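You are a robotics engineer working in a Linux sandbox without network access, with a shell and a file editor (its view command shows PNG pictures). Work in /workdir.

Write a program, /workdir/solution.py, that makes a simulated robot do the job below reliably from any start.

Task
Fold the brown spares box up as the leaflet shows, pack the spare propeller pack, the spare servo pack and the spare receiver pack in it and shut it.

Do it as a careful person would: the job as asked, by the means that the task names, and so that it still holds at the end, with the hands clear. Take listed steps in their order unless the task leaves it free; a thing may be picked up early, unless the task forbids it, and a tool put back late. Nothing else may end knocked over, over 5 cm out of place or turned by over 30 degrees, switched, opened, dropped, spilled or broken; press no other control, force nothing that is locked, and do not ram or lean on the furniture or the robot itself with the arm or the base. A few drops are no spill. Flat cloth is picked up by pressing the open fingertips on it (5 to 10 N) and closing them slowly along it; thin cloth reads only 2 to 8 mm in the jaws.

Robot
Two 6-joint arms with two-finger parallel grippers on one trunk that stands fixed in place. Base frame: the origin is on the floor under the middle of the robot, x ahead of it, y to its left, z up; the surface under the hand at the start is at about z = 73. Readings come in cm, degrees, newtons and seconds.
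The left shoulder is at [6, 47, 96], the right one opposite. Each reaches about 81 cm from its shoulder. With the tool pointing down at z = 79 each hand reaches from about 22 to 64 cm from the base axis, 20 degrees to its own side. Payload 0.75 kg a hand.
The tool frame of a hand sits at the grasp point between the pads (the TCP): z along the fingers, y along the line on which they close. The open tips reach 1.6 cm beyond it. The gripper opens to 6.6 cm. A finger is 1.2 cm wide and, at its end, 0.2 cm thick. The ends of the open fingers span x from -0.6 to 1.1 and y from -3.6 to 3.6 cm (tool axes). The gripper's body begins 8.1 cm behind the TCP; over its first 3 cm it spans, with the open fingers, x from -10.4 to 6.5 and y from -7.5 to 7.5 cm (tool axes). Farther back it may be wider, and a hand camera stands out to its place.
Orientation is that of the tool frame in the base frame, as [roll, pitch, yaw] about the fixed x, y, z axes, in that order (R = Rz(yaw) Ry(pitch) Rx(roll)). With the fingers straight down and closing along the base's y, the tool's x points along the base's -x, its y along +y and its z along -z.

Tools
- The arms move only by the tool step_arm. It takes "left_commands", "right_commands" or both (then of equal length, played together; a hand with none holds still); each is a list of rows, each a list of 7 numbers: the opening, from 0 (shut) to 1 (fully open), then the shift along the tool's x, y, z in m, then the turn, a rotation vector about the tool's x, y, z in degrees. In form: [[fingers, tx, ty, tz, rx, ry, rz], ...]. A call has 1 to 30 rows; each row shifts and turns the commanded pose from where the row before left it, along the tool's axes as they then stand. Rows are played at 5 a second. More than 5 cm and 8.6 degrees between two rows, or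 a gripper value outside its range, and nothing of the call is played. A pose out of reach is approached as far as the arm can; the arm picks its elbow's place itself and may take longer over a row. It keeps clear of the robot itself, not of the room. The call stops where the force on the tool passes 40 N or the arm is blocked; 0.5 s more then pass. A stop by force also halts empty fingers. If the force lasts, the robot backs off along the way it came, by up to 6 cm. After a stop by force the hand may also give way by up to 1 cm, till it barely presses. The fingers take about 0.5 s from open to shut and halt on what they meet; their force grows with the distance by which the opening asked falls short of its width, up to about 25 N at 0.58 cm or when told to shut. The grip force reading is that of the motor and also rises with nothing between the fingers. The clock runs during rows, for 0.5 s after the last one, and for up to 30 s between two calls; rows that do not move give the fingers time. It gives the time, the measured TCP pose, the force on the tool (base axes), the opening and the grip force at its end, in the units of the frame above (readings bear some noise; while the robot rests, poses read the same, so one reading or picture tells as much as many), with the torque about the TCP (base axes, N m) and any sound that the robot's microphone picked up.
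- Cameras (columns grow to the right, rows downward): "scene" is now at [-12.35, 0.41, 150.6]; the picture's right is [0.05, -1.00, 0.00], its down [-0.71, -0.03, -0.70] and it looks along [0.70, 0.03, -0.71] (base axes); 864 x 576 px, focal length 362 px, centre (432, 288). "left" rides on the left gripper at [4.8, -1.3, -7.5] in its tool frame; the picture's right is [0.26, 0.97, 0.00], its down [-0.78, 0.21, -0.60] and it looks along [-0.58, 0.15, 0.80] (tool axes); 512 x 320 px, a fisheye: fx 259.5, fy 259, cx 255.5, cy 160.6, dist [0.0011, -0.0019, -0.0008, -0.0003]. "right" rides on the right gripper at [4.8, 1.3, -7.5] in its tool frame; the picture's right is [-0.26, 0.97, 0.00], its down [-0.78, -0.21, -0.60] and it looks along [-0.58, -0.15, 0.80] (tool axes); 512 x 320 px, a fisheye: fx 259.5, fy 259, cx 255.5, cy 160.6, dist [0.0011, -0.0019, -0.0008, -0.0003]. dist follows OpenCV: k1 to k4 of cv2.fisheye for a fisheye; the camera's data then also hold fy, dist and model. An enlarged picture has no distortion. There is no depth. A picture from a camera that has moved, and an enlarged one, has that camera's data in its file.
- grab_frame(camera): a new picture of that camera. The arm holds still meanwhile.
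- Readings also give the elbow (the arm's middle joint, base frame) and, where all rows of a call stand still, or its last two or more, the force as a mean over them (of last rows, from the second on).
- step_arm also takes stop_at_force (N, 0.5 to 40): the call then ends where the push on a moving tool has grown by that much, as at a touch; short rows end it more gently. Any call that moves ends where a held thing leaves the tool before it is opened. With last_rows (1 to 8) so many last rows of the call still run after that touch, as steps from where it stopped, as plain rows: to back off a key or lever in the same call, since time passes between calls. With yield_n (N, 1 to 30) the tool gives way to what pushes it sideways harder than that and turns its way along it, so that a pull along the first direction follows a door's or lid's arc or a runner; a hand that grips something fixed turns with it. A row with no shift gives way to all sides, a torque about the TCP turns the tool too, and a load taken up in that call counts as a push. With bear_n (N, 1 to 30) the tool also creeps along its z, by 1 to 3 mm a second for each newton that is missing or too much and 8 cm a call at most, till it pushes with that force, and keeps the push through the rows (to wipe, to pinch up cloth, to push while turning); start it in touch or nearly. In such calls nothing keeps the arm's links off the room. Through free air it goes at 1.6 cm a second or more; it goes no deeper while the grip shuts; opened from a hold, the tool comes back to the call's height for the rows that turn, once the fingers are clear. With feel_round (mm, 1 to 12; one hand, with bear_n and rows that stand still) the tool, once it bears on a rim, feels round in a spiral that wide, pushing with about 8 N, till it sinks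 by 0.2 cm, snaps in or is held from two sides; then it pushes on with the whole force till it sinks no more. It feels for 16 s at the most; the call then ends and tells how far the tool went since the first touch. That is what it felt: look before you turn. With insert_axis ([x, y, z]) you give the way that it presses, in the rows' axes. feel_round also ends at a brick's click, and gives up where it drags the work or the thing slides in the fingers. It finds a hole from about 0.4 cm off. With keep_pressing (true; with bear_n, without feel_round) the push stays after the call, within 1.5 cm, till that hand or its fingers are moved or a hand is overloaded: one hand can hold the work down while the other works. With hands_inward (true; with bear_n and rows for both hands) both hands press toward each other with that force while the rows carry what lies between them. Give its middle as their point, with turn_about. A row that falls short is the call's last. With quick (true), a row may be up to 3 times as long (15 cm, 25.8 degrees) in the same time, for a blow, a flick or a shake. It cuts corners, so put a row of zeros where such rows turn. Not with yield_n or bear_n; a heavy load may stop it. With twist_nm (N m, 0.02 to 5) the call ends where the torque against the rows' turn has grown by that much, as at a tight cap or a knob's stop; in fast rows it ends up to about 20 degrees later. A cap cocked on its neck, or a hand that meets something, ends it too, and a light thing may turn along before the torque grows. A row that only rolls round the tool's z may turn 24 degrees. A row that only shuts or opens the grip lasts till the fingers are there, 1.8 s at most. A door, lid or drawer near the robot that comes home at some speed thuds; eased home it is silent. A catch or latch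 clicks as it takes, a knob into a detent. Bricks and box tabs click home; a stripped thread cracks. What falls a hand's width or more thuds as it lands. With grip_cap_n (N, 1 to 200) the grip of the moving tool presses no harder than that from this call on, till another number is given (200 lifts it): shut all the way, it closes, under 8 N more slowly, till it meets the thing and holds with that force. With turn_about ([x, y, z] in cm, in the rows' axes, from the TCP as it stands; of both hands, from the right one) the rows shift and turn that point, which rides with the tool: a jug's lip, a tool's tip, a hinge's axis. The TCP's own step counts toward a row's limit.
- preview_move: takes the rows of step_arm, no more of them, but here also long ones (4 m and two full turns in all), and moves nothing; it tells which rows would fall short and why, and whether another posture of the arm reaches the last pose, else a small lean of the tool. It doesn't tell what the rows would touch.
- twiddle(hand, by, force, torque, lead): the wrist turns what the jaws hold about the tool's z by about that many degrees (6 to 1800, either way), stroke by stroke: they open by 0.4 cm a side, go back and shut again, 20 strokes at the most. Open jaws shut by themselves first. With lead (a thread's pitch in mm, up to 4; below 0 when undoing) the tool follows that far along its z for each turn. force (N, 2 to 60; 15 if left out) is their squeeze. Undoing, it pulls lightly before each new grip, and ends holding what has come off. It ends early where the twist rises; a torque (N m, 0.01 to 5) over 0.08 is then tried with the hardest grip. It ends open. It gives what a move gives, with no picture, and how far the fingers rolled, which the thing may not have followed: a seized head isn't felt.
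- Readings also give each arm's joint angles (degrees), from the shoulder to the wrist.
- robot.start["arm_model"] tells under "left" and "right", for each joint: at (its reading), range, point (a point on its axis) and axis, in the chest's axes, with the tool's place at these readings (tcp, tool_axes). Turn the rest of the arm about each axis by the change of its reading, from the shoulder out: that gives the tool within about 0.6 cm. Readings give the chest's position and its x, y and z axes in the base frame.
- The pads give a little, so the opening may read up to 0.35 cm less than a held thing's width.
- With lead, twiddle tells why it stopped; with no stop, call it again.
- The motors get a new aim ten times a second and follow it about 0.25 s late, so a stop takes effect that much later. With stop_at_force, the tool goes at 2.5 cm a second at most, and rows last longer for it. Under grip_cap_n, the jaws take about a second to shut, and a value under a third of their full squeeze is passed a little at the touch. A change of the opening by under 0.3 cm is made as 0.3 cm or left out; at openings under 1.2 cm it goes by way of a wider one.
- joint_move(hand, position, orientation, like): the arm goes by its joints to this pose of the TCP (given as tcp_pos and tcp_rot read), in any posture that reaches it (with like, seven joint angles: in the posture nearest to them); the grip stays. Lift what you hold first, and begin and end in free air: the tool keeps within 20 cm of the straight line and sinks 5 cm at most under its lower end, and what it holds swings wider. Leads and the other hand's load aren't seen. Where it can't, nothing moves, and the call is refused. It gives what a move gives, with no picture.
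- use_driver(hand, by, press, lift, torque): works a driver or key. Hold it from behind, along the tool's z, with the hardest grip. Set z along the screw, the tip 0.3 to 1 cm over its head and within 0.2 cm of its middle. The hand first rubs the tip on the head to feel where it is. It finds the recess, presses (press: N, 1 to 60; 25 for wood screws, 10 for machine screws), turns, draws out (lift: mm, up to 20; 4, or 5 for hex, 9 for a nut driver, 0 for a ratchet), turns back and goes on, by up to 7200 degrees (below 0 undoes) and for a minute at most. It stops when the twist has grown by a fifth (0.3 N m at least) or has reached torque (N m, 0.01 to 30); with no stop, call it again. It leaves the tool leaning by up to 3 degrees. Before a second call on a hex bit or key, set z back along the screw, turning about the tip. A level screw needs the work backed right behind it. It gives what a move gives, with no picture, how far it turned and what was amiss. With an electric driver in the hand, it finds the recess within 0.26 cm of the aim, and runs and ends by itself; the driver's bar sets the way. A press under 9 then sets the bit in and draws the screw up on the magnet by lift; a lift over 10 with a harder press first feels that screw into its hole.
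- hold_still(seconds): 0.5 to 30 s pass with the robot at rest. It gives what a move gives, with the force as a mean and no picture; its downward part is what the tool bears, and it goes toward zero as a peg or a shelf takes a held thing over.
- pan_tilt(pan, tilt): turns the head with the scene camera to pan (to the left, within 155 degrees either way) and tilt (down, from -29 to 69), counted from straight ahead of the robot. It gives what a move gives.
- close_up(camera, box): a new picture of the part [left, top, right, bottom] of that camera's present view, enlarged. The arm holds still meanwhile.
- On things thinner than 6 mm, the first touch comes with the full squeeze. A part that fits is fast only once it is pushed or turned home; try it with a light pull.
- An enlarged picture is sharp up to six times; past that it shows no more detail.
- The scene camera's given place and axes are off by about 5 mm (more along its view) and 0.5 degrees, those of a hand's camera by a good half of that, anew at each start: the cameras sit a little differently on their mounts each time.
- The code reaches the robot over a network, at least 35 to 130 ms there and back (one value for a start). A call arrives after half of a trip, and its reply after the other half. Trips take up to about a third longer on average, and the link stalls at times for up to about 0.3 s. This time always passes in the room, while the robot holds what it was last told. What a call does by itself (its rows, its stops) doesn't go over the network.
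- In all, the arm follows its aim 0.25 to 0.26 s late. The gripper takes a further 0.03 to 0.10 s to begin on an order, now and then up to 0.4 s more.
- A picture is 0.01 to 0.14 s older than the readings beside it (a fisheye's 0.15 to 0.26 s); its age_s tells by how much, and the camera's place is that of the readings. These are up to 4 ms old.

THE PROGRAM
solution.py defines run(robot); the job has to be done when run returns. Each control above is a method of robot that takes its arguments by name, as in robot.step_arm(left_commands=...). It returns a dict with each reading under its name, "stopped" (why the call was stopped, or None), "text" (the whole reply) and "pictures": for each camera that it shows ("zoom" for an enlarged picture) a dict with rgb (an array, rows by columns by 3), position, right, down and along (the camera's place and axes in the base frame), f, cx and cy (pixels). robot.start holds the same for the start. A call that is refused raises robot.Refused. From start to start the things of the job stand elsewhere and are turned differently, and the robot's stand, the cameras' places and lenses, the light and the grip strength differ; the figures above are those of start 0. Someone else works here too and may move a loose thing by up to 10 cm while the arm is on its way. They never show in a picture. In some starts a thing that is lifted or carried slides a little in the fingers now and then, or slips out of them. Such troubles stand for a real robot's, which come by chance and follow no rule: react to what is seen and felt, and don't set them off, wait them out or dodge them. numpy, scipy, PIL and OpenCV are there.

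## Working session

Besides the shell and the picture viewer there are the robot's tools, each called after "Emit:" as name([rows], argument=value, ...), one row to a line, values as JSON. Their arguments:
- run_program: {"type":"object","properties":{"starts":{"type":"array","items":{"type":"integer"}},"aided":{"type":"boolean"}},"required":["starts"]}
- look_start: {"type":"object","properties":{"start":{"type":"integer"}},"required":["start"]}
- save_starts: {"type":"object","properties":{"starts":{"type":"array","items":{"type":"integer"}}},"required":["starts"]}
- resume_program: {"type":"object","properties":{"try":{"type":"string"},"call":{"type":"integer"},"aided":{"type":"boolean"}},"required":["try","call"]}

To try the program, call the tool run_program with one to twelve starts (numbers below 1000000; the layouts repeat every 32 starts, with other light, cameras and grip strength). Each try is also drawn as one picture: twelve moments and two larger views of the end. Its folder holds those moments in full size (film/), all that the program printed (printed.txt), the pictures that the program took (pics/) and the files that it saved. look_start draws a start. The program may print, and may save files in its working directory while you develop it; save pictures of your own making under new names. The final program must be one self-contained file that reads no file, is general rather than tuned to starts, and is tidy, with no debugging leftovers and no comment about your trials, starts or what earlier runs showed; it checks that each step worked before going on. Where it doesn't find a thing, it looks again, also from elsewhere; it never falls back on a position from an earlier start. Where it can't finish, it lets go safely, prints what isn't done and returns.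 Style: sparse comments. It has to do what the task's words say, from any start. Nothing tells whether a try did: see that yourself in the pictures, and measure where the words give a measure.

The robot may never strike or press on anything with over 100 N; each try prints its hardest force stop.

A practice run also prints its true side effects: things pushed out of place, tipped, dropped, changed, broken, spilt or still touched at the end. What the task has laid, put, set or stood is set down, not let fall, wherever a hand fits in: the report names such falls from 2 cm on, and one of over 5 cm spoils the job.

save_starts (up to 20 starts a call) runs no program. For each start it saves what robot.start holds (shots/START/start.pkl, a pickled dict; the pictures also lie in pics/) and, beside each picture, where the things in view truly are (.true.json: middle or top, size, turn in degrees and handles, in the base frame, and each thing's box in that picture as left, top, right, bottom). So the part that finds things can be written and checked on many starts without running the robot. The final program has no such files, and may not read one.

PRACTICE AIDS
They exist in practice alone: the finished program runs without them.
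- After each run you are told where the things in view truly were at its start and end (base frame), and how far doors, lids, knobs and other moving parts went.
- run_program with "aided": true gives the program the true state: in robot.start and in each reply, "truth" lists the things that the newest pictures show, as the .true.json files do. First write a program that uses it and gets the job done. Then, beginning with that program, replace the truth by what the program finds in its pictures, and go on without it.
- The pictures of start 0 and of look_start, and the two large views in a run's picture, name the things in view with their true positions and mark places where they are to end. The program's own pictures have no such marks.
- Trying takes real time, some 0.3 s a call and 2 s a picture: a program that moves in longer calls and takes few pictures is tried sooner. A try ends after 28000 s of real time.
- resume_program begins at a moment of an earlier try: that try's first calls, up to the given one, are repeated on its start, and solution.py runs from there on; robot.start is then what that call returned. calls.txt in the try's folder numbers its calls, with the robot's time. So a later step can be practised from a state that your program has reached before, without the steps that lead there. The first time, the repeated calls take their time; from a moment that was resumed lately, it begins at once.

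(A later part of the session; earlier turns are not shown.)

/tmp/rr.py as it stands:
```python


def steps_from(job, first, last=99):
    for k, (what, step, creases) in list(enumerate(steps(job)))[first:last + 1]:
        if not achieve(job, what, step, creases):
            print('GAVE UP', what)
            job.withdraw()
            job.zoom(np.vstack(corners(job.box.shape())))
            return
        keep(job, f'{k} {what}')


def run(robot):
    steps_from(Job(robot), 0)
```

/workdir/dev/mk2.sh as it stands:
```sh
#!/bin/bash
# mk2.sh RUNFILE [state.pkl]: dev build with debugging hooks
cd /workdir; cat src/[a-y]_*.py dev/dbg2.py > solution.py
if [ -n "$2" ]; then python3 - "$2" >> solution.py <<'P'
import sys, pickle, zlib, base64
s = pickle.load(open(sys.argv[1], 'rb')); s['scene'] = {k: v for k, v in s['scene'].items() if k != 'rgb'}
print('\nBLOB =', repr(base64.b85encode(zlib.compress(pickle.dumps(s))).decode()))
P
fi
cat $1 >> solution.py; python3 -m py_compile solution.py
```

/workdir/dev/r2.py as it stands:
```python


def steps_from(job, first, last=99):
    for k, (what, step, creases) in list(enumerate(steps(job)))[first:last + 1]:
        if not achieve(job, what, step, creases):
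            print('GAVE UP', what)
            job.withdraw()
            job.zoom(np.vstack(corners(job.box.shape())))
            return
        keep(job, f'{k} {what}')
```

Emit:
run_program(starts=[51,52,54,55,56,57,59,61], aided=true)

```text
start 51: the program ran to its end; ended at 936 s after 514 calls; force stops 0; side effects: none; picture: runs/089_start51/film.png
truly, at the start (base frame, cm): brown spares box middle [34.5, -3.0, 73.1], turned -150.0 degrees; spare propeller pack middle [47.0, -43.8, 73.9], turned 129.0 degrees; brown spares box inside top [34.6, -3.2, 73.3], turned -150.0 degrees; spare servo pack middle [34.7, 29.9, 74.0], turned -36.0 degrees; spare receiver pack middle [44.8, 23.7, 74.0], turned -137.0 degrees; brown spares box left front ear middle [38.1, 12.7, 73.1], turned to -0.0 degrees (shut 90.0, open 0.0); brown spares box wall top middle [27.3, 9.2, 73.1], turned to -0.0 degrees (shut 90.0, open 0.0); brown spares box front wall middle [28.7, 6.9, 73.1], turned to -0.0 degrees (shut 90.0, open 0.0); brown spares box inner wall middle [26.0, 11.5, 73.1], turned to 0.0 degrees (shut 90.0, open 0.0); brown spares box left side middle [44.0, 2.6, 73.1], turned to 0.0 degrees (shut 90.0, open 0.0); brown spares box right back ear middle [30.8, -18.5, 73.1], turned to 0.0 degrees (shut 90.0, open 0.0); brown spares box back wall middle [40.3, -13.0, 73.1], turned to -0.0 degrees (shut 90.0, open 0.0); brown spares box right side middle [25.0, -8.6, 73.1], turned to 0.0 degrees (shut 90.0, open 0.0); brown spares box right lid wing middle [37.4, -27.8, 73.1], turned to 0.0 degrees (shut 90.0, open 0.0); brown spares box right front ear middle [19.1, 1.5, 73.1], turned to -0.0 degrees (shut 90.0, open 0.0); brown spares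 box lid middle [45.9, -22.5, 73.1], turned to 0.0 degrees (shut 90.0, open 0.0)
truly, at the end (base frame, cm): brown spares box middle [37.5, 3.6, 73.1], turned 173.0 degrees; brown spares box inside top [37.4, 3.4, 73.3], turned 173.0 degrees; brown spares box wall top middle [38.5, 12.3, 77.9], turned to 85.9 degrees (shut 90.0, open 0.0); brown spares box front wall middle [38.6, 12.7, 75.5], turned to 89.4 degrees (shut 90.0, open 0.0); brown spares box inner wall middle [38.5, 12.0, 75.6], turned to 93.2 degrees (shut 90.0, open 0.0); brown spares box lid flap middle [38.4, 11.5, 75.5], turned to 85.7 degrees (shut 90.0, open 0.0)
truly, parts that move: brown spares box left front ear turns from 90 (shut) to 0 (open) degrees: -0 at the start, -42.6 to 160.1 on the way, 89.6 at the end; brown spares box wall top turns from 90 (shut) to 0 (open) degrees: -0 at the start, -0 to 93.5 on the way, 85.9 at the end; brown spares box front wall turns from 90 (shut) to 0 (open) degrees: -0 at the start, -0 to 90.6 on the way, 89.4 at the end; brown spares box inner wall turns from 90 (shut) to 0 (open) degrees: 0 at the start, 0 to 106.5 on the way, 93.2 at the end; brown spares box left side turns from 90 (shut) to 0 (open) degrees: 0 at the start, 0 to 150.8 on the way, 90.2 at the end; brown spares box right back ear turns from 90 (shut) to 0 (open) degrees: 0 at the start, -45.5 to 159.2 on the way, 89.4 at the end; brown spares box back wall turns from 90 (shut) to 0 (open) degrees: -0 at the start, -0.3 to 90.6 on the way, 87.4 at the end; brown spares box right side turns from 90 (shut) to 0 (open) degrees: 0 at the start, 0 to 151.5 on the way, 90.5 at the end

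start 52: the program ran to its end; ended at 892 s after 505 calls; force stops 0; side effects: none; picture: runs/089_start52/film.png
truly, at the start (base frame, cm): brown spares box middle [44.9, 5.1, 73.1], turned 166.0 degrees; spare propeller pack middle [50.8, -37.9, 73.9], turned -56.0 degrees; brown spares box inside top [44.9, 4.9, 73.3], turned 166.0 degrees; spare servo pack middle [36.5, 27.6, 74.0], turned 153.0 degrees; spare receiver pack middle [64.6, 22.2, 74.0], turned 151.0 degrees; brown spares box right front ear middle [37.1, 19.1, 73.1], turned to -0.0 degrees (shut 90.0, open 0.0); brown spares box front wall middle [47.7, 16.2, 73.1], turned to -0.0 degrees (shut 90.0, open 0.0); brown spares box wall top middle [48.4, 18.9, 73.1], turned to -0.0 degrees (shut 90.0, open 0.0); brown spares box inner wall middle [49.0, 21.4, 73.1], turned to 0.0 degrees (shut 90.0, open 0.0); brown spares box right side middle [34.2, 7.7, 73.1], turned to 0.0 degrees (shut 90.0, open 0.0); brown spares box left front ear middle [58.4, 13.8, 73.1], turned to -0.0 degrees (shut 90.0, open 0.0); brown spares box right lid wing middle [29.7, -14.7, 73.1], turned to 0.0 degrees (shut 90.0, open 0.0); brown spares box left side middle [55.6, 2.4, 73.1], turned to 0.0 degrees (shut 90.0, open 0.0); brown spares box lid middle [39.5, -16.8, 73.1], turned to 0.0 degrees (shut 90.0, open 0.0); brown spares box right back ear middle [31.5, -3.4, 73.1], turned to 0.0 degrees (shut 90.0, open 0.0); brown spares box back wall middle [42.2, -6.1, 73.1], turned to -0.0 degrees (shut 90.0, open 0.0)
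truly, at the end (base frame, cm): brown spares box middle [37.0, 4.1, 73.1], turned 173.0 degrees; brown spares box inside top [37.0, 3.9, 73.3], turned 173.0 degrees; brown spares box right front ear middle [32.5, 13.6, 75.5], turned to 89.6 degrees (shut 90.0, open 0.0); brown spares box wall top middle [38.1, 12.9, 77.9], turned to 86.9 degrees (shut 90.0, open 0.0); brown spares box front wall middle [38.2, 13.2, 75.5], turned to 89.4 degrees (shut 90.0, open 0.0); brown spares box inner wall middle [38.1, 12.5, 75.6], turned to 92.2 degrees (shut 90.0, open 0.0); brown spares box lid flap middle [38.0, 12.0, 75.4], turned to 85.2 degrees (shut 90.0, open 0.0); brown spares box right side middle [28.4, 5.2, 75.5], turned to 90.0 degrees (shut 90.0, open 0.0)
truly, parts that move: brown spares box right front ear turns from 90 (shut) to 0 (open) degrees: -0 at the start, -33.2 to 159 on the way, 89.6 at the end; brown spares box front wall turns from 90 (shut) to 0 (open) degrees: -0 at the start, -0 to 90.6 on the way, 89.4 at the end; brown spares box wall top turns from 90 (shut) to 0 (open) degrees: -0 at the start, -0.1 to 90.8 on the way, 86.9 at the end; brown spares box inner wall turns from 90 (shut) to 0 (open) degrees: 0 at the start, -0.1 to 100.8 on the way, 92.2 at the end; brown spares box right side turns from 90 (shut) to 0 (open) degrees: 0 at the start, 0 to 148.4 on the way, 90 at the end; brown spares box left front ear turns from 90 (shut) to 0 (open) degrees: -0 at the start, -39.6 to 159.6 on the way, 89.6 at the end; brown spares box right lid wing turns from 90 (shut) to 0 (open) degrees: 0 at the start, 0 to 153.8 on the way, 92 at the end; brown spares box left side turns from 90 (shut) to 0 (open) degrees: 0 at the start, 0 to 150 on the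 way, 90.3 at the end

start 54: the program ran to its end; ended at 661 s after 397 calls; force stops 0; side effects: none; picture: runs/089_start54/film.png
truly, at the start (base frame, cm): brown spares box middle [48.0, 0.5, 73.1], turned -173.0 degrees; spare propeller pack middle [38.5, -38.8, 73.9], turned 112.0 degrees; brown spares box inside top [48.1, 0.3, 73.3], turned -173.0 degrees; spare servo pack middle [33.7, 28.1, 74.0], turned 169.0 degrees; spare receiver pack middle [66.0, 23.9, 74.0], turned 19.0 degrees; brown spares box right back ear middle [38.5, -12.2, 73.1], turned to 0.0 degrees (shut 90.0, open 0.0); brown spares box right lid wing middle [40.9, -23.4, 73.1], turned to 0.0 degrees (shut 90.0, open 0.0); brown spares box back wall middle [49.4, -11.0, 73.1], turned to -0.0 degrees (shut 90.0, open 0.0); brown spares box lid middle [50.8, -21.9, 73.1], turned to 0.0 degrees (shut 90.0, open 0.0); brown spares box right front ear middle [35.7, 10.8, 73.1], turned to -0.0 degrees (shut 90.0, open 0.0); brown spares box right side middle [37.1, -0.9, 73.1], turned to 0.0 degrees (shut 90.0, open 0.0); brown spares box lid flap middle [52.1, -32.4, 73.1], turned to 0.0 degrees (shut 90.0, open 0.0); brown spares box wall top middle [46.3, 14.6, 73.1], turned to -0.0 degrees (shut 90.0, open 0.0); brown spares box inner wall middle [46.0, 17.2, 73.1], turned to 0.0 degrees (shut 90.0, open 0.0); brown spares box front wall middle [46.6, 11.9, 73.1], turned to -0.0 degrees (shut 90.0, open 0.0); brown spares box left lid wing middle [60.8, -21.0, 73.1], turned to 0.0 degrees (shut 90.0, open 0.0)
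truly, at the end (base frame, cm): brown spares box middle [37.4, 3.5, 73.2], turned -178.0 degrees; spare propeller pack middle [38.8, -42.2, 73.9], turned -179.0 degrees; brown spares box inside top [37.4, 3.3, 73.3], turned -178.0 degrees; spare servo pack middle [34.3, 31.1, 74.0], turned -180.0 degrees; spare receiver pack middle [66.0, 23.9, 74.0], turned 19.0 degrees; brown spares box lid flap middle [38.3, -29.6, 73.2], turned to 0.3 degrees (shut 90.0, open 0.0); brown spares box right lid wing middle [28.0, -19.6, 73.2], turned to 0.3 degrees (shut 90.0, open 0.0); brown spares box lid middle [38.0, -19.0, 73.1], turned to 0.0 degrees (shut 90.0, open 0.0); brown spares box wall top middle [37.1, 12.3, 77.8], turned to 91.0 degrees (shut 90.0, open 0.0); brown spares box front wall middle [37.1, 12.7, 75.5], turned to 89.4 degrees (shut 90.0, open 0.0); brown spares box inner wall middle [37.1, 12.0, 75.5], turned to 88.1 degrees (shut 90.0, open 0.0); brown spares box right back ear middle [28.0, -8.1, 75.5], turned to -22.1 degrees (shut 90.0, open 0.0); brown spares box left lid wing middle [48.0, -19.1, 73.2], turned to 0.3 degrees (shut 90.0, open 0.0)
truly, parts that move: brown spares box right back ear turns from 90 (shut) to 0 (open) degrees: 0 at the start, -47.9 to 0.3 on the way, -22.1 at the end; brown spares box right lid wing turns from 90 (shut) to 0 (open) degrees: 0 at the start, 0 to 0.4 on the way, 0.3 at the end; brown spares box back wall turns from 90 (shut) to 0 (open) degrees: -0 at the start, -0.4 to 4.7 on the way, -0 at the end; brown spares box lid turns from 90 (shut) to 0 (open) degrees: 0 at the start, -0.2 to 0.1 on the way, 0 at the end; brown spares box right front ear turns from 90 (shut) to 0 (open) degrees: -0 at the start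, -48 to 159.3 on the way, 89.6 at the end; brown spares box right side turns from 90 (shut) to 0 (open) degrees: 0 at the start, 0 to 152.1 on the way, 89.4 at the end; brown spares box lid flap turns from 90 (shut) to 0 (open) degrees: 0 at the start, 0 to 0.5 on the way, 0.3 at the end; brown spares box wall top turns from 90 (shut) to 0 (open) degrees: -0 at the start, -0 to 93.5 on the way, 91 at the end
322 fold the top and the inner wall over, till the tabs click: the tabs do not click
358 fold the top and the inner wall over, till the tabs click: the tabs do not click
391 fold the top and the inner wall over, till the tabs click: the tabs do not click
391 GAVE UP fold the top and the inner wall over, till the tabs click

start 55: the program ran to its end; ended at 919 s after 522 calls; force stops 0; side effects: none; picture: runs/089_start55/film.png
truly, at the start (base frame, cm): brown spares box middle [41.8, 6.8, 73.1], turned -160.0 degrees; spare propeller pack middle [34.0, -35.5, 73.9], turned 116.0 degrees; brown spares box inside top [41.8, 6.6, 73.3], turned -160.0 degrees; spare servo pack middle [28.7, 28.9, 74.0], turned 113.0 degrees; spare receiver pack middle [55.0, 25.5, 74.0], turned 97.0 degrees; brown spares box right back ear middle [35.3, -7.7, 73.1], turned to 0.0 degrees (shut 90.0, open 0.0); brown spares box right side middle [31.4, 3.1, 73.1], turned to 0.0 degrees (shut 90.0, open 0.0); brown spares box back wall middle [45.7, -4.0, 73.1], turned to -0.0 degrees (shut 90.0, open 0.0); brown spares box right lid wing middle [40.1, -18.1, 73.1], turned to 0.0 degrees (shut 90.0, open 0.0); brown spares box lid middle [49.4, -14.4, 73.1], turned to 0.0 degrees (shut 90.0, open 0.0); brown spares box inner wall middle [36.1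, 22.7, 73.1], turned to 0.0 degrees (shut 90.0, open 0.0); brown spares box wall top middle [37.0, 20.2, 73.1], turned to -0.0 degrees (shut 90.0, open 0.0); brown spares box front wall middle [37.9, 17.6, 73.1], turned to -0.0 degrees (shut 90.0, open 0.0); brown spares box left front ear middle [48.1, 21.6, 73.1], turned to -0.0 degrees (shut 90.0, open 0.0); brown spares box right front ear middle [27.5, 14.1, 73.1], turned to -0.0 degrees (shut 90.0, open 0.0); brown spares box left back ear middle [56.0, -0.3, 73.1], turned to 0.0 degrees (shut 90.0, open 0.0)
truly, at the end (base frame, cm): brown spares box middle [36.8, 3.9, 73.1], turned 173.0 degrees; brown spares box inside top [36.8, 3.7, 73.3], turned 173.0 degrees; brown spares box wall top middle [37.8, 12.7, 77.9], turned to 85.7 degrees (shut 90.0, open 0.0); brown spares box front wall middle [37.9, 13.0, 75.5], turned to 89.4 degrees (shut 90.0, open 0.0); brown spares box inner wall middle [37.8, 12.3, 75.6], turned to 93.4 degrees (shut 90.0, open 0.0); brown spares box lid flap middle [37.7, 11.8, 75.3], turned to 85.1 degrees (shut 90.0, open 0.0)
truly, parts that move: brown spares box right back ear turns from 90 (shut) to 0 (open) degrees: 0 at the start, -69.7 to 158.7 on the way, 90.5 at the end; brown spares box right side turns from 90 (shut) to 0 (open) degrees: 0 at the start, 0 to 158.4 on the way, 90.7 at the end; brown spares box back wall turns from 90 (shut) to 0 (open) degrees: -0 at the start, -0.4 to 90.6 on the way, 87.5 at the end; brown spares box right lid wing turns from 90 (shut) to 0 (open) degrees: 0 at the start, 0 to 153.6 on the way, 92 at the end; brown spares box lid turns from 90 (shut) to 0 (open) degrees: 0 at the start, -7.2 to 94.6 on the way, 94.6 at the end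; brown spares box inner wall turns from 90 (shut) to 0 (open) degrees: 0 at the start, -0.1 to 108 on the way, 93.4 at the end; brown spares box wall top turns from 90 (shut) to 0 (open) degrees: -0 at the start, -0.1 to 89.8 on the way, 85.7 at the end; brown spares box front wall turns from 90 (shut) to 0 (open) degrees: -0 at the start, -0 to 90.6 on the way, 89.4 at the end

start 56: the program ran to its end; ended at 916 s after 517 calls; force stops 0; side effects: none; picture: runs/089_start56/film.png
truly, at the start (base frame, cm): brown spares box middle [43.5, -2.0, 73.1], turned 179.0 degrees; spare propeller pack middle [38.3, -45.8, 73.9], turned 17.0 degrees; brown spares box inside top [43.5, -2.2, 73.3], turned 179.0 degrees; spare servo pack middle [65.1, 17.8, 74.0], turned 20.0 degrees; spare receiver pack middle [51.2, 23.7, 74.0], turned -116.0 degrees; brown spares box right front ear middle [32.6, 9.8, 73.1], turned to -0.0 degrees (shut 90.0, open 0.0); brown spares box wall top middle [43.7, 12.2, 73.1], turned to -0.0 degrees (shut 90.0, open 0.0); brown spares box inner wall middle [43.7, 14.8, 73.1], turned to 0.0 degrees (shut 90.0, open 0.0); brown spares box front wall middle [43.6, 9.5, 73.1], turned to -0.0 degrees (shut 90.0, open 0.0); brown spares box right back ear middle [32.4, -13.4, 73.1], turned to 0.0 degrees (shut 90.0, open 0.0); brown spares box right side middle [32.5, -1.9, 73.1], turned to 0.0 degrees (shut 90.0, open 0.0); brown spares box right lid wing middle [33.2, -24.8, 73.1], turned to 0.0 degrees (shut 90.0, open 0.0); brown spares box back wall middle [43.3, -13.6, 73.1], turned to -0.0 degrees (shut 90.0, open 0.0); brown spares box lid middle [43.2, -24.6, 73.1], turned to 0.0 degrees (shut 90.0, open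 0.0); brown spares box left front ear middle [54.6, 9.6, 73.1], turned to -0.0 degrees (shut 90.0, open 0.0); brown spares box lid flap middle [43.1, -35.1, 73.1], turned to 0.0 degrees (shut 90.0, open 0.0)
truly, at the end (base frame, cm): brown spares box middle [37.0, 4.0, 73.1], turned 174.0 degrees; brown spares box inside top [37.0, 3.9, 73.3], turned 174.0 degrees; brown spares box wall top middle [37.9, 12.8, 77.9], turned to 83.8 degrees (shut 90.0, open 0.0); brown spares box front wall middle [38.0, 13.2, 75.5], turned to 89.4 degrees (shut 90.0, open 0.0); brown spares box inner wall middle [37.9, 12.4, 75.6], turned to 95.3 degrees (shut 90.0, open 0.0); brown spares box lid flap middle [37.8, 12.0, 75.4], turned to 85.5 degrees (shut 90.0, open 0.0)
truly, parts that move: brown spares box right front ear turns from 90 (shut) to 0 (open) degrees: -0 at the start, -63.1 to 159.6 on the way, 89.6 at the end; brown spares box wall top turns from 90 (shut) to 0 (open) degrees: -0 at the start, -0 to 90.6 on the way, 83.8 at the end; brown spares box inner wall turns from 90 (shut) to 0 (open) degrees: 0 at the start, -1.5 to 111.1 on the way, 95.3 at the end; brown spares box front wall turns from 90 (shut) to 0 (open) degrees: -0 at the start, -0 to 90.6 on the way, 89.4 at the end; brown spares box right back ear turns from 90 (shut) to 0 (open) degrees: 0 at the start, -63.1 to 159.2 on the way, 89.4 at the end; brown spares box right side turns from 90 (shut) to 0 (open) degrees: 0 at the start, 0 to 156.6 on the way, 90.1 at the end; brown spares box right lid wing turns from 90 (shut) to 0 (open) degrees: 0 at the start, -0.1 to 155.1 on the way, 92.4 at the end; brown spares box back wall turns from 90 (shut) to 0 (open) degrees: -0 at the start, -0.3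 to 90.6 on the way, 87.4 at the end
112 fold up the right side: the side stays flat

start 57: the program ran to its end; ended at 946 s after 525 calls; force stops 0; side effects: none; picture: runs/089_start57/film.png
truly, at the start (base frame, cm): brown spares box middle [46.0, 1.6, 73.1], turned 169.0 degrees; spare propeller pack middle [45.5, -40.9, 73.9], turned 168.0 degrees; brown spares box inside top [45.9, 1.4, 73.3], turned 169.0 degrees; spare servo pack middle [51.8, 27.1, 74.0], turned -49.0 degrees; spare receiver pack middle [35.3, 25.0, 74.0], turned -122.0 degrees; brown spares box right back ear middle [33.0, -7.5, 73.1], turned to 0.0 degrees (shut 90.0, open 0.0); brown spares box back wall middle [43.7, -9.7, 73.1], turned to -0.0 degrees (shut 90.0, open 0.0); brown spares box right lid wing middle [31.7, -18.9, 73.1], turned to 0.0 degrees (shut 90.0, open 0.0); brown spares box right side middle [35.2, 3.7, 73.1], turned to 0.0 degrees (shut 90.0, open 0.0); brown spares box lid middle [41.6, -20.5, 73.1], turned to 0.0 degrees (shut 90.0, open 0.0); brown spares box right front ear middle [37.5, 15.2, 73.1], turned to -0.0 degrees (shut 90.0, open 0.0); brown spares box left back ear middle [54.5, -11.8, 73.1], turned to 0.0 degrees (shut 90.0, open 0.0); brown spares box left lid wing middle [51.4, -22.8, 73.1], turned to 0.0 degrees (shut 90.0, open 0.0); brown spares box lid flap middle [39.5, -30.9, 73.1], turned to 0.0 degrees (shut 90.0, open 0.0); brown spares box front wall middle [48.2, 12.9, 73.1], turned to -0.0 degrees (shut 90.0, open 0.0); brown spares box wall top middle [48.7, 15.5, 73.1], turned to -0.0 degrees (shut 90.0, open 0.0)
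truly, at the end (base frame, cm): brown spares box middle [36.9, 4.2, 73.1], turned 173.0 degrees; brown spares box inside top [36.9, 4.0, 73.3], turned 173.0 degrees; brown spares box wall top middle [38.0, 13.0, 77.9], turned to 84.3 degrees (shut 90.0, open 0.0); brown spares box front wall middle [38.0, 13.3, 75.5], turned to 89.4 degrees (shut 90.0, open 0.0); brown spares box inner wall middle [37.9, 12.6, 75.6], turned to 94.8 degrees (shut 90.0, open 0.0); brown spares box lid flap middle [37.9, 12.1, 75.3], turned to 85.0 degrees (shut 90.0, open 0.0); brown spares box right side middle [28.3, 5.2, 75.5], turned to 90.9 degrees (shut 90.0, open 0.0)
truly, parts that move: brown spares box right back ear turns from 90 (shut) to 0 (open) degrees: 0 at the start, -65.4 to 159.5 on the way, 89.5 at the end; brown spares box back wall turns from 90 (shut) to 0 (open) degrees: -0 at the start, -0.5 to 90.6 on the way, 87.5 at the end; brown spares box right lid wing turns from 90 (shut) to 0 (open) degrees: 0 at the start, 0 to 154 on the way, 92.2 at the end; brown spares box right side turns from 90 (shut) to 0 (open) degrees: 0 at the start, 0 to 157.2 on the way, 90.9 at the end; brown spares box lid turns from 90 (shut) to 0 (open) degrees: 0 at the start, -7.2 to 94.7 on the way, 94.7 at the end; brown spares box right front ear turns from 90 (shut) to 0 (open) degrees: -0 at the start, -65.4 to 159 on the way, 89.6 at the end; brown spares box left back ear turns from 90 (shut) to 0 (open) degrees: 0 at the start, -41.4 to 158.2 on the way, 89.4 at the end; brown spares box left lid wing turns from 90 (shut) to 0 (open) degrees: 0 at the start, -0.1 to 154.2 on the way, 92.3 at the end

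start 59: the program ran to its end; ended at 878 s after 502 calls; force stops 0; side effects: none; picture: runs/089_start59/film.png
truly, at the start (base frame, cm): brown spares box middle [42.5, 8.6, 73.1], turned 148.0 degrees; spare propeller pack middle [60.5, -24.8, 73.9], turned 85.0 degrees; brown spares box inside top [42.4, 8.5, 73.3], turned 148.0 degrees; spare servo pack middle [43.7, 35.4, 74.0], turned 141.0 degrees; spare receiver pack middle [58.3, 31.4, 74.0], turned -86.0 degrees; brown spares box back wall middle [36.4, -1.2, 73.1], turned to -0.0 degrees (shut 90.0, open 0.0); brown spares box lid middle [30.6, -10.6, 73.1], turned to -0.0 degrees (shut 90.0, open 0.0); brown spares box left back ear middle [45.8, -6.9, 73.1], turned to 0.0 degrees (shut 90.0, open 0.0); brown spares box left lid wing middle [39.0, -16.1, 73.1], turned to 0.0 degrees (shut 90.0, open 0.0); brown spares box right back ear middle [27.1, 4.6, 73.1], turned to 0.0 degrees (shut 90.0, open 0.0); brown spares box right lid wing middle [21.9, -5.6, 73.1], turned to 0.0 degrees (shut 90.0, open 0.0); brown spares box right front ear middle [39.3, 24.4, 73.1], turned to 0.0 degrees (shut 90.0, open 0.0); brown spares box lid flap middle [25.0, -19.5, 73.1], turned to 0.0 degrees (shut 90.0, open 0.0); brown spares box left side middle [51.8, 2.8, 73.1], turned to -0.0 degrees (shut 90.0, open 0.0); brown spares box right side middle [33.1, 14.4, 73.1], turned to 0.0 degrees (shut 90.0, open 0.0); brown spares box inner wall middle [51.3, 22.9, 73.1], turned to -0.0 degrees (shut 90.0, open 0.0)
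truly, at the end (base frame, cm): brown spares box middle [36.8, 3.8, 73.1], turned 172.0 degrees; brown spares box inside top [36.8, 3.6, 73.3], turned 172.0 degrees; brown spares box wall top middle [38.0, 12.6, 77.9], turned to 86.0 degrees (shut 90.0, open 0.0); brown spares box front wall middle [38.0, 12.9, 75.5], turned to 89.4 degrees (shut 90.0, open 0.0); brown spares box inner wall middle [37.9, 12.2, 75.6], turned to 93.1 degrees (shut 90.0, open 0.0); brown spares box lid flap middle [37.8, 11.7, 75.3], turned to 85.0 degrees (shut 90.0, open 0.0)
truly, parts that move: brown spares box back wall turns from 90 (shut) to 0 (open) degrees: -0 at the start, -0.1 to 90.5 on the way, 87.5 at the end; brown spares box lid turns from 90 (shut) to 0 (open) degrees: -0 at the start, -6.8 to 94.7 on the way, 94.7 at the end; brown spares box left back ear turns from 90 (shut) to 0 (open) degrees: 0 at the start, -28.8 to 158.1 on the way, 89.4 at the end; brown spares box left lid wing turns from 90 (shut) to 0 (open) degrees: 0 at the start, 0 to 153.7 on the way, 91.9 at the end; brown spares box right back ear turns from 90 (shut) to 0 (open) degrees: 0 at the start, -27.9 to 158.6 on the way, 89.4 at the end; brown spares box right lid wing turns from 90 (shut) to 0 (open) degrees: 0 at the start, 0 to 153.3 on the way, 91.7 at the end; brown spares box right front ear turns from 90 (shut) to 0 (open) degrees: 0 at the start, -27.9 to 159.3 on the way, 89.6 at the end; brown spares box lid flap turns from 90 (shut) to 0 (open) degrees: 0 at the start, -66.5 to 118.6 on the way, 85 at the end

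start 61: the program ran to its end; ended at 1017 s after 555 calls; force stops 0; side effects: none; picture: runs/089_start61/film.png
truly, at the start (base frame, cm): brown spares box middle [41.4, 6.1, 73.1], turned 151.0 degrees; spare propeller pack middle [34.3, -35.6, 73.9], turned -62.0 degrees; brown spares box inside top [41.4, 6.0, 73.3], turned 151.0 degrees; spare servo pack middle [30.3, 26.2, 74.0], turned 106.0 degrees; spare receiver pack middle [56.8, 28.0, 74.0], turned -168.0 degrees; brown spares box back wall middle [35.8, -3.9, 73.1], turned to -0.0 degrees (shut 90.0, open 0.0); brown spares box right front ear middle [37.6, 21.8, 73.1], turned to -0.0 degrees (shut 90.0, open 0.0); brown spares box lid middle [30.5, -13.5, 73.1], turned to 0.0 degrees (shut 90.0, open 0.0); brown spares box wall top middle [48.4, 18.6, 73.1], turned to -0.0 degrees (shut 90.0, open 0.0); brown spares box inner wall middle [49.7, 20.9, 73.1], turned to 0.0 degrees (shut 90.0, open 0.0); brown spares box front wall middle [47.1, 16.2, 73.1], turned to -0.0 degrees (shut 90.0, open 0.0); brown spares box left back ear middle [45.5, -9.2, 73.1], turned to 0.0 degrees (shut 90.0, open 0.0); brown spares box right back ear middle [26.3, 1.5, 73.1], turned to 0.0 degrees (shut 90.0, open 0.0); brown spares box left lid wing middle [39.1, -18.7, 73.1], turned to 0.0 degrees (shut 90.0, open 0.0); brown spares box right lid wing middle [21.6, -8.9, 73.1], turned to 0.0 degrees (shut 90.0, open 0.0); brown spares box right side middle [31.8, 11.5, 73.1], turned to 0.0 degrees (shut 90.0, open 0.0)
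truly, at the end (base frame, cm): brown spares box middle [37.4, 3.5, 73.1], turned 174.0 degrees; brown spares box inside top [37.4, 3.4, 73.3], turned 174.0 degrees; brown spares box right front ear middle [32.7, 13.0, 75.5], turned to 89.6 degrees (shut 90.0, open 0.0); brown spares box wall top middle [38.4, 12.3, 77.9], turned to 85.3 degrees (shut 90.0, open 0.0); brown spares box front wall middle [38.4, 12.7, 75.5], turned to 89.4 degrees (shut 90.0, open 0.0); brown spares box inner wall middle [38.3, 12.0, 75.6], turned to 93.8 degrees (shut 90.0, open 0.0); brown spares box lid flap middle [38.3, 11.5, 75.3], turned to 85.0 degrees (shut 90.0, open 0.0)
truly, parts that move: brown spares box back wall turns from 90 (shut) to 0 (open) degrees: -0 at the start, -0.9 to 90.6 on the way, 87.5 at the end; brown spares box right front ear turns from 90 (shut) to 0 (open) degrees: -0 at the start, -63.9 to 158.4 on the way, 89.6 at the end; brown spares box lid turns from 90 (shut) to 0 (open) degrees: 0 at the start, -6.3 to 94.7 on the way, 94.7 at the end; brown spares box wall top turns from 90 (shut) to 0 (open) degrees: -0 at the start, -0 to 94.9 on the way, 85.3 at the end; brown spares box inner wall turns from 90 (shut) to 0 (open) degrees: 0 at the start, 0 to 110.5 on the way, 93.8 at the end; brown spares box front wall turns from 90 (shut) to 0 (open) degrees: -0 at the start, -0 to 90.6 on the way, 89.4 at the end; brown spares box left back ear turns from 90 (shut) to 0 (open) degrees: 0 at the start, -35.9 to 158.3 on the way, 89.6 at the end; brown spares box right back ear turns from 90 (shut) to 0 (open) degrees: 0 at the start, -63.9 to 158.8 on the way, 89.4 at the end
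```

```bash
cd /workdir; awk '/== 6 /{p=1} p' runs/089_start54/log.txt | head -14 | cut -c1-170; grep -h '>>' runs/089_start54/log.txt | cut -c1-200; grep -hE ' (lift|edge) ' runs/089_start56/log.txt | head -4 | cut -c1-250; grep -hE 'pinched|latch|heard' runs/089_start{51,52,55,56,57,59,61}/log.txt | cut -c1-110; grep -hE '^ +[0-9]+   (30|60|105|133) ' runs/089_start{51,55}/log.txt | cut -c1-110
```

```text
== 6 fold up the front wall @270
 275 look 37.6,3.4,181 e[0.4 -0.1 -1.1] q0.74 top=13(+3)
 291 pinched [2.1 2 1.9 1.9 1.8 1.8 1.8 1.7 1.4 0.8] [0.4 2.2 21] 0.71 22.70 fw=90 top=80 iw=101
 295 look 37.9,3.3,181 e[0.5 -0.2 -0.1] q0.86 lfe=90(+3) fw=90 top=79(-6) iw=100
 303 latch [0.8 -1 -28] [-0.2 9 4.9] top=90 iw=89
 307 look 37.9,3.3,181 e[0.5 -0.2 -1.1] q0.88 top=90(-21) iw=89(+12)
 312 latch [-0.5 0.5 -25] [-3.2 9 4.9] 
 321 latch [-0.3 0.5 -25] [2.6 9 4.9] 
fold the top and the inner wall over, till the tabs click: the tabs do not click
 331 look 37.8,3.3,181 e[0.4 -0.2 -1] q0.87 fw=89 top=90(-15) iw=89(+12)
 334 look 37.9,3.3,181 e[0.5 -0.2 -1.1] q0.89 top=90(-19)
 339 latch [-0.7 1.3 -24] [-0.2 9 4.9] 
 348 latch [-0.8 1.2 -24] [-3.1 9 4.9] 
 352 look 37.9,3.3,181 e[0.5 -0.2 -1.1] q0.89 top=91(-23)
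 101 edge 0.06 [13.4 0] [17 -2.8 -7] [14 1.2 24] 
 108 lift 2:[15.8,-0.5,2.3,-27.3] 4:[16,0.5,3,-27.1] 7:[16.3,2,4,-26.6] 10:[17.9,3.6,-0.1,-27.2] 14:[16.6,2.3,0.8,-27.4] 41:[4.4,1.6,-3.3,-26] 3.87 4.58 [-0.5 0.6 0] rs=3
 131 edge 0.08 [13.4 0] [17 -2.6 -7] [9 -0.9 23] 
 137 lift 3:[15.8,0.2,2.5,-29.1] 6:[15.8,0.6,3.6,-30] 11:[15.3,0.7,5.4,-29.4] 18:[17.8,4.7,-0.2,-27.7] 41:[6.9,-0.2,-4.9,-27.6] 3.13 2.62 [0.1 0.6 -0.3] rs=69
 311 pinched [1.9 1.9 1.2 0.8 0.8 0.8] [1.4 1.8 26] 1.31 25.90 fw=90 top=75 iw=105
  >>319  heard: click, click
 322 latch [-1 1.1 -19] [-0.1 8 4.9] top=90 iw=89
  >>294  heard: click, click
 297 pinched [1.6 0.8 0.8 0.8] [0.6 2.5 28] 1.13 33.00 fw=90 top=80 iw=101
 308 latch [-2.3 2.5 -16] [-0.3 8 4.9] top=90 iw=89
  >>312  heard: click, click
 313 pinched [0.8 0.8] [-3.6 6 29] 1.35 20.60 fw=90 top=80 iw=101
 324 latch [-1.7 1.8 -17] [-0.2 9 4.9] top=90 iw=90
 301 pinched [0.8 0.8] [-0.4 2 27] 1.37 27.90 fw=90 top=74 iw=106
  >>310  heard: click, click
 312 latch [-2 1.9 -16] [-0.5 8 4.9] top=90 iw=89
  >>313  heard: click, click
 314 pinched [1.9 1.9 1.6 1.3 0.9 0.9] [-1.5 4.8 29] 1.28 20.20 fw=90 top=79 iw=101
 325 latch [-2.6 2.6 -16] [-0.5 9 5] top=90 iw=89
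 291 pinched [1.7 1.5 0.9 0.9] [2 1.2 21] 0.65 20.80 rs=89 fw=90 top=75 iw=106
  >>299  heard: click, click
 302 latch [-1.9 2.1 -17] [-0.1 9 5] top=90 iw=89
  >>351  heard: click, click
 352 pinched [2.1 2 1.7 1.6 0.9 0.9] [-0.7 3.4 25] 1.08 18.50 fw=90 top=80 iw=101
 363 latch [-1.7 2.1 -18] [-0.3 9 5] top=90 iw=89
 149   30 [13.3 0.8] [14 -1.3 4.9] [-10 0.8 -20] [14 0 20] 
 150   60 [12.9 2] [15 -0.4 4.8] [-10 0.8 -20] [14 0.3 19] 
 151   105 [7.8 3.4] [2 5 1.1] [-4 0.3 -14] [1.2 -3 13] 
 152   133 [6.4 2.4] [2.4 3.9 -3.4] [-3.4 1.1 -14] [2 -1.9 14] 
 198   30 [12.9 1.2] [-8 -4.5 0.3] [11 1.6 -17] [-13 -3 18] 
 199   60 [11.4 3.2] [-7 -3.5 -8] [11 1.6 -17] [-12 -2.1 17] 
 200   105 [7.1 2.8] [-4.2 -0.7 -8] [6 2 -11] [-4.2 1.4 9] 
 201   133 [6.5 2.3] [-8 2 -7] [6 2 -11] [-4.8 0.5 9] 
 136   30 [13 1] [11 0.9 10] [-8 3.8 -21] [4.6 -8 23] 
 137   60 [12.7 1.9] [12 1.8 10] [-8 3.8 -21] [6 -7 22] 
 138   105 [8.4 3.1] [6 1.9 -0.7] [-1.7 5 -15] [2 -4.1 16] 
 139   133 [7.8 2] [5 4.8 1.8] [-1.7 5 -15] [1.6 -3.6 15] 
 158   105 [7.3 3.4] [-0.2 3.5 3.1] [-4.8 0.3 -15] [0.8 -4.7 18] 
 159   133 [6.2 2.3] [-0.7 3.9 2.7] [-4.8 0.3 -14] [2 -4.2 18] 
 206   30 [13.1 1.4] [-10 -2.9 -0.3] [10 1.1 -18] [-9 -0.1 17] 
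 207   60 [11.4 3.4] [-9 -1.1 -3.3] [10 1.1 -18] [-9 1.6 16] 
 208   105 [6.9 2.8] [-5 1 -3.5] [3.9 -1.6 -13] [-1.9 3.2 11] 
 209   133 [6.4 2.5] [-8 2.5 -10] [3.7 -2.1 -13] [-1.8 3.1 9] 
```

```bash
cd /workdir && ls && wc -l src/*.py && cat dev/go.sh && cat src/y_run.py src/z_main.py
```

```text
__pycache__
bak
dev
pics
runs
shots
solution.py
src
start0
   72 src/a_kin.py
  185 src/b_motion.py
   84 src/c_blank.py
  305 src/d_see.py
  165 src/e_job.py
  330 src/f_fold.py
  184 src/g_back.py
  331 src/h_pack.py
   46 src/y_run.py
   13 src/z_main.py
 1715 total
#!/bin/bash
# go.sh 'python statement using robot' [state.pkl]
cd /workdir; (cat dev/r2.py; echo; echo "def run(robot):"; echo "    $1") > /tmp/rr.py; dev/mk2.sh /tmp/rr.py $2


TRIES = 5


def get_bearings(job):
    job.survey()
    job.calibrate()


def both(text, step, name, low, high):
    """A step for the right part and then for the left one."""
    def part(side, sign):
        return text.format(side), lambda job: step(job, sign * int(job.rig.flip[1, 1])), [span((name, s), low, high) for s in (1, -1)]
    return [part('right', 1), part('left', -1)]


def steps(job):
    """In the leaflet's order: what is done, how, and the angles that a failed try may leave."""
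    return [('find the box', get_bearings, None),
            ('make room for folding', make_room, []),
            *both('fold up the {} side', fold_side, 'side', 0, 108),
            *both('fold in the {} front ear', fold_front_ear, 'front ear', -45, 130),
            ('fold up the front wall', fold_front_wall, [span('front', 0, 70), span('top', 0, 45)]),
            ('fold the top and the inner wall over, till the tabs click', fold_inner_wall, [ROLLED]),
            *both('fold in the {} back ear', fold_back_ear, 'back ear', -45, 130),
            ('fold up the back wall', fold_back_wall, [span('back', 0, 60), span('lid', 0, 60)]),
            *both('fold in the {} wing', fold_wing, 'wing', -9, 120),
            ('fold the flap', fold_flap, [span('flap', -9, 90)]),
            *((f'pack the {pack.name} pack', lambda job, pack=pack: stow(job, pack), []) for pack in job.packs),
            ('shut the lid', shut_lid, LID_SCANS)]


def achieve(job, what, step, scans):
    """Tries a step till its checks pass, letting go and looking afresh in between."""
    for count in range(TRIES):
        try:
            if count:
                job.withdraw()
            if count and scans is not None:
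                job.look(scans=scans)
            step(job)
            return True
        except Stuck as trouble:
            print(f'{what}: {trouble}')
    return False


def run(robot):
    job = Job(robot)
    left = steps(job)
    while left and achieve(job, *left[0]):
        left.pop(0)
    if left:
        with contextlib.suppress(Stuck):
            job.withdraw()
        print('Not done:', '; '.join(what for what, *_ in left))
    else:
        print('The box is folded, packed and shut.')
```

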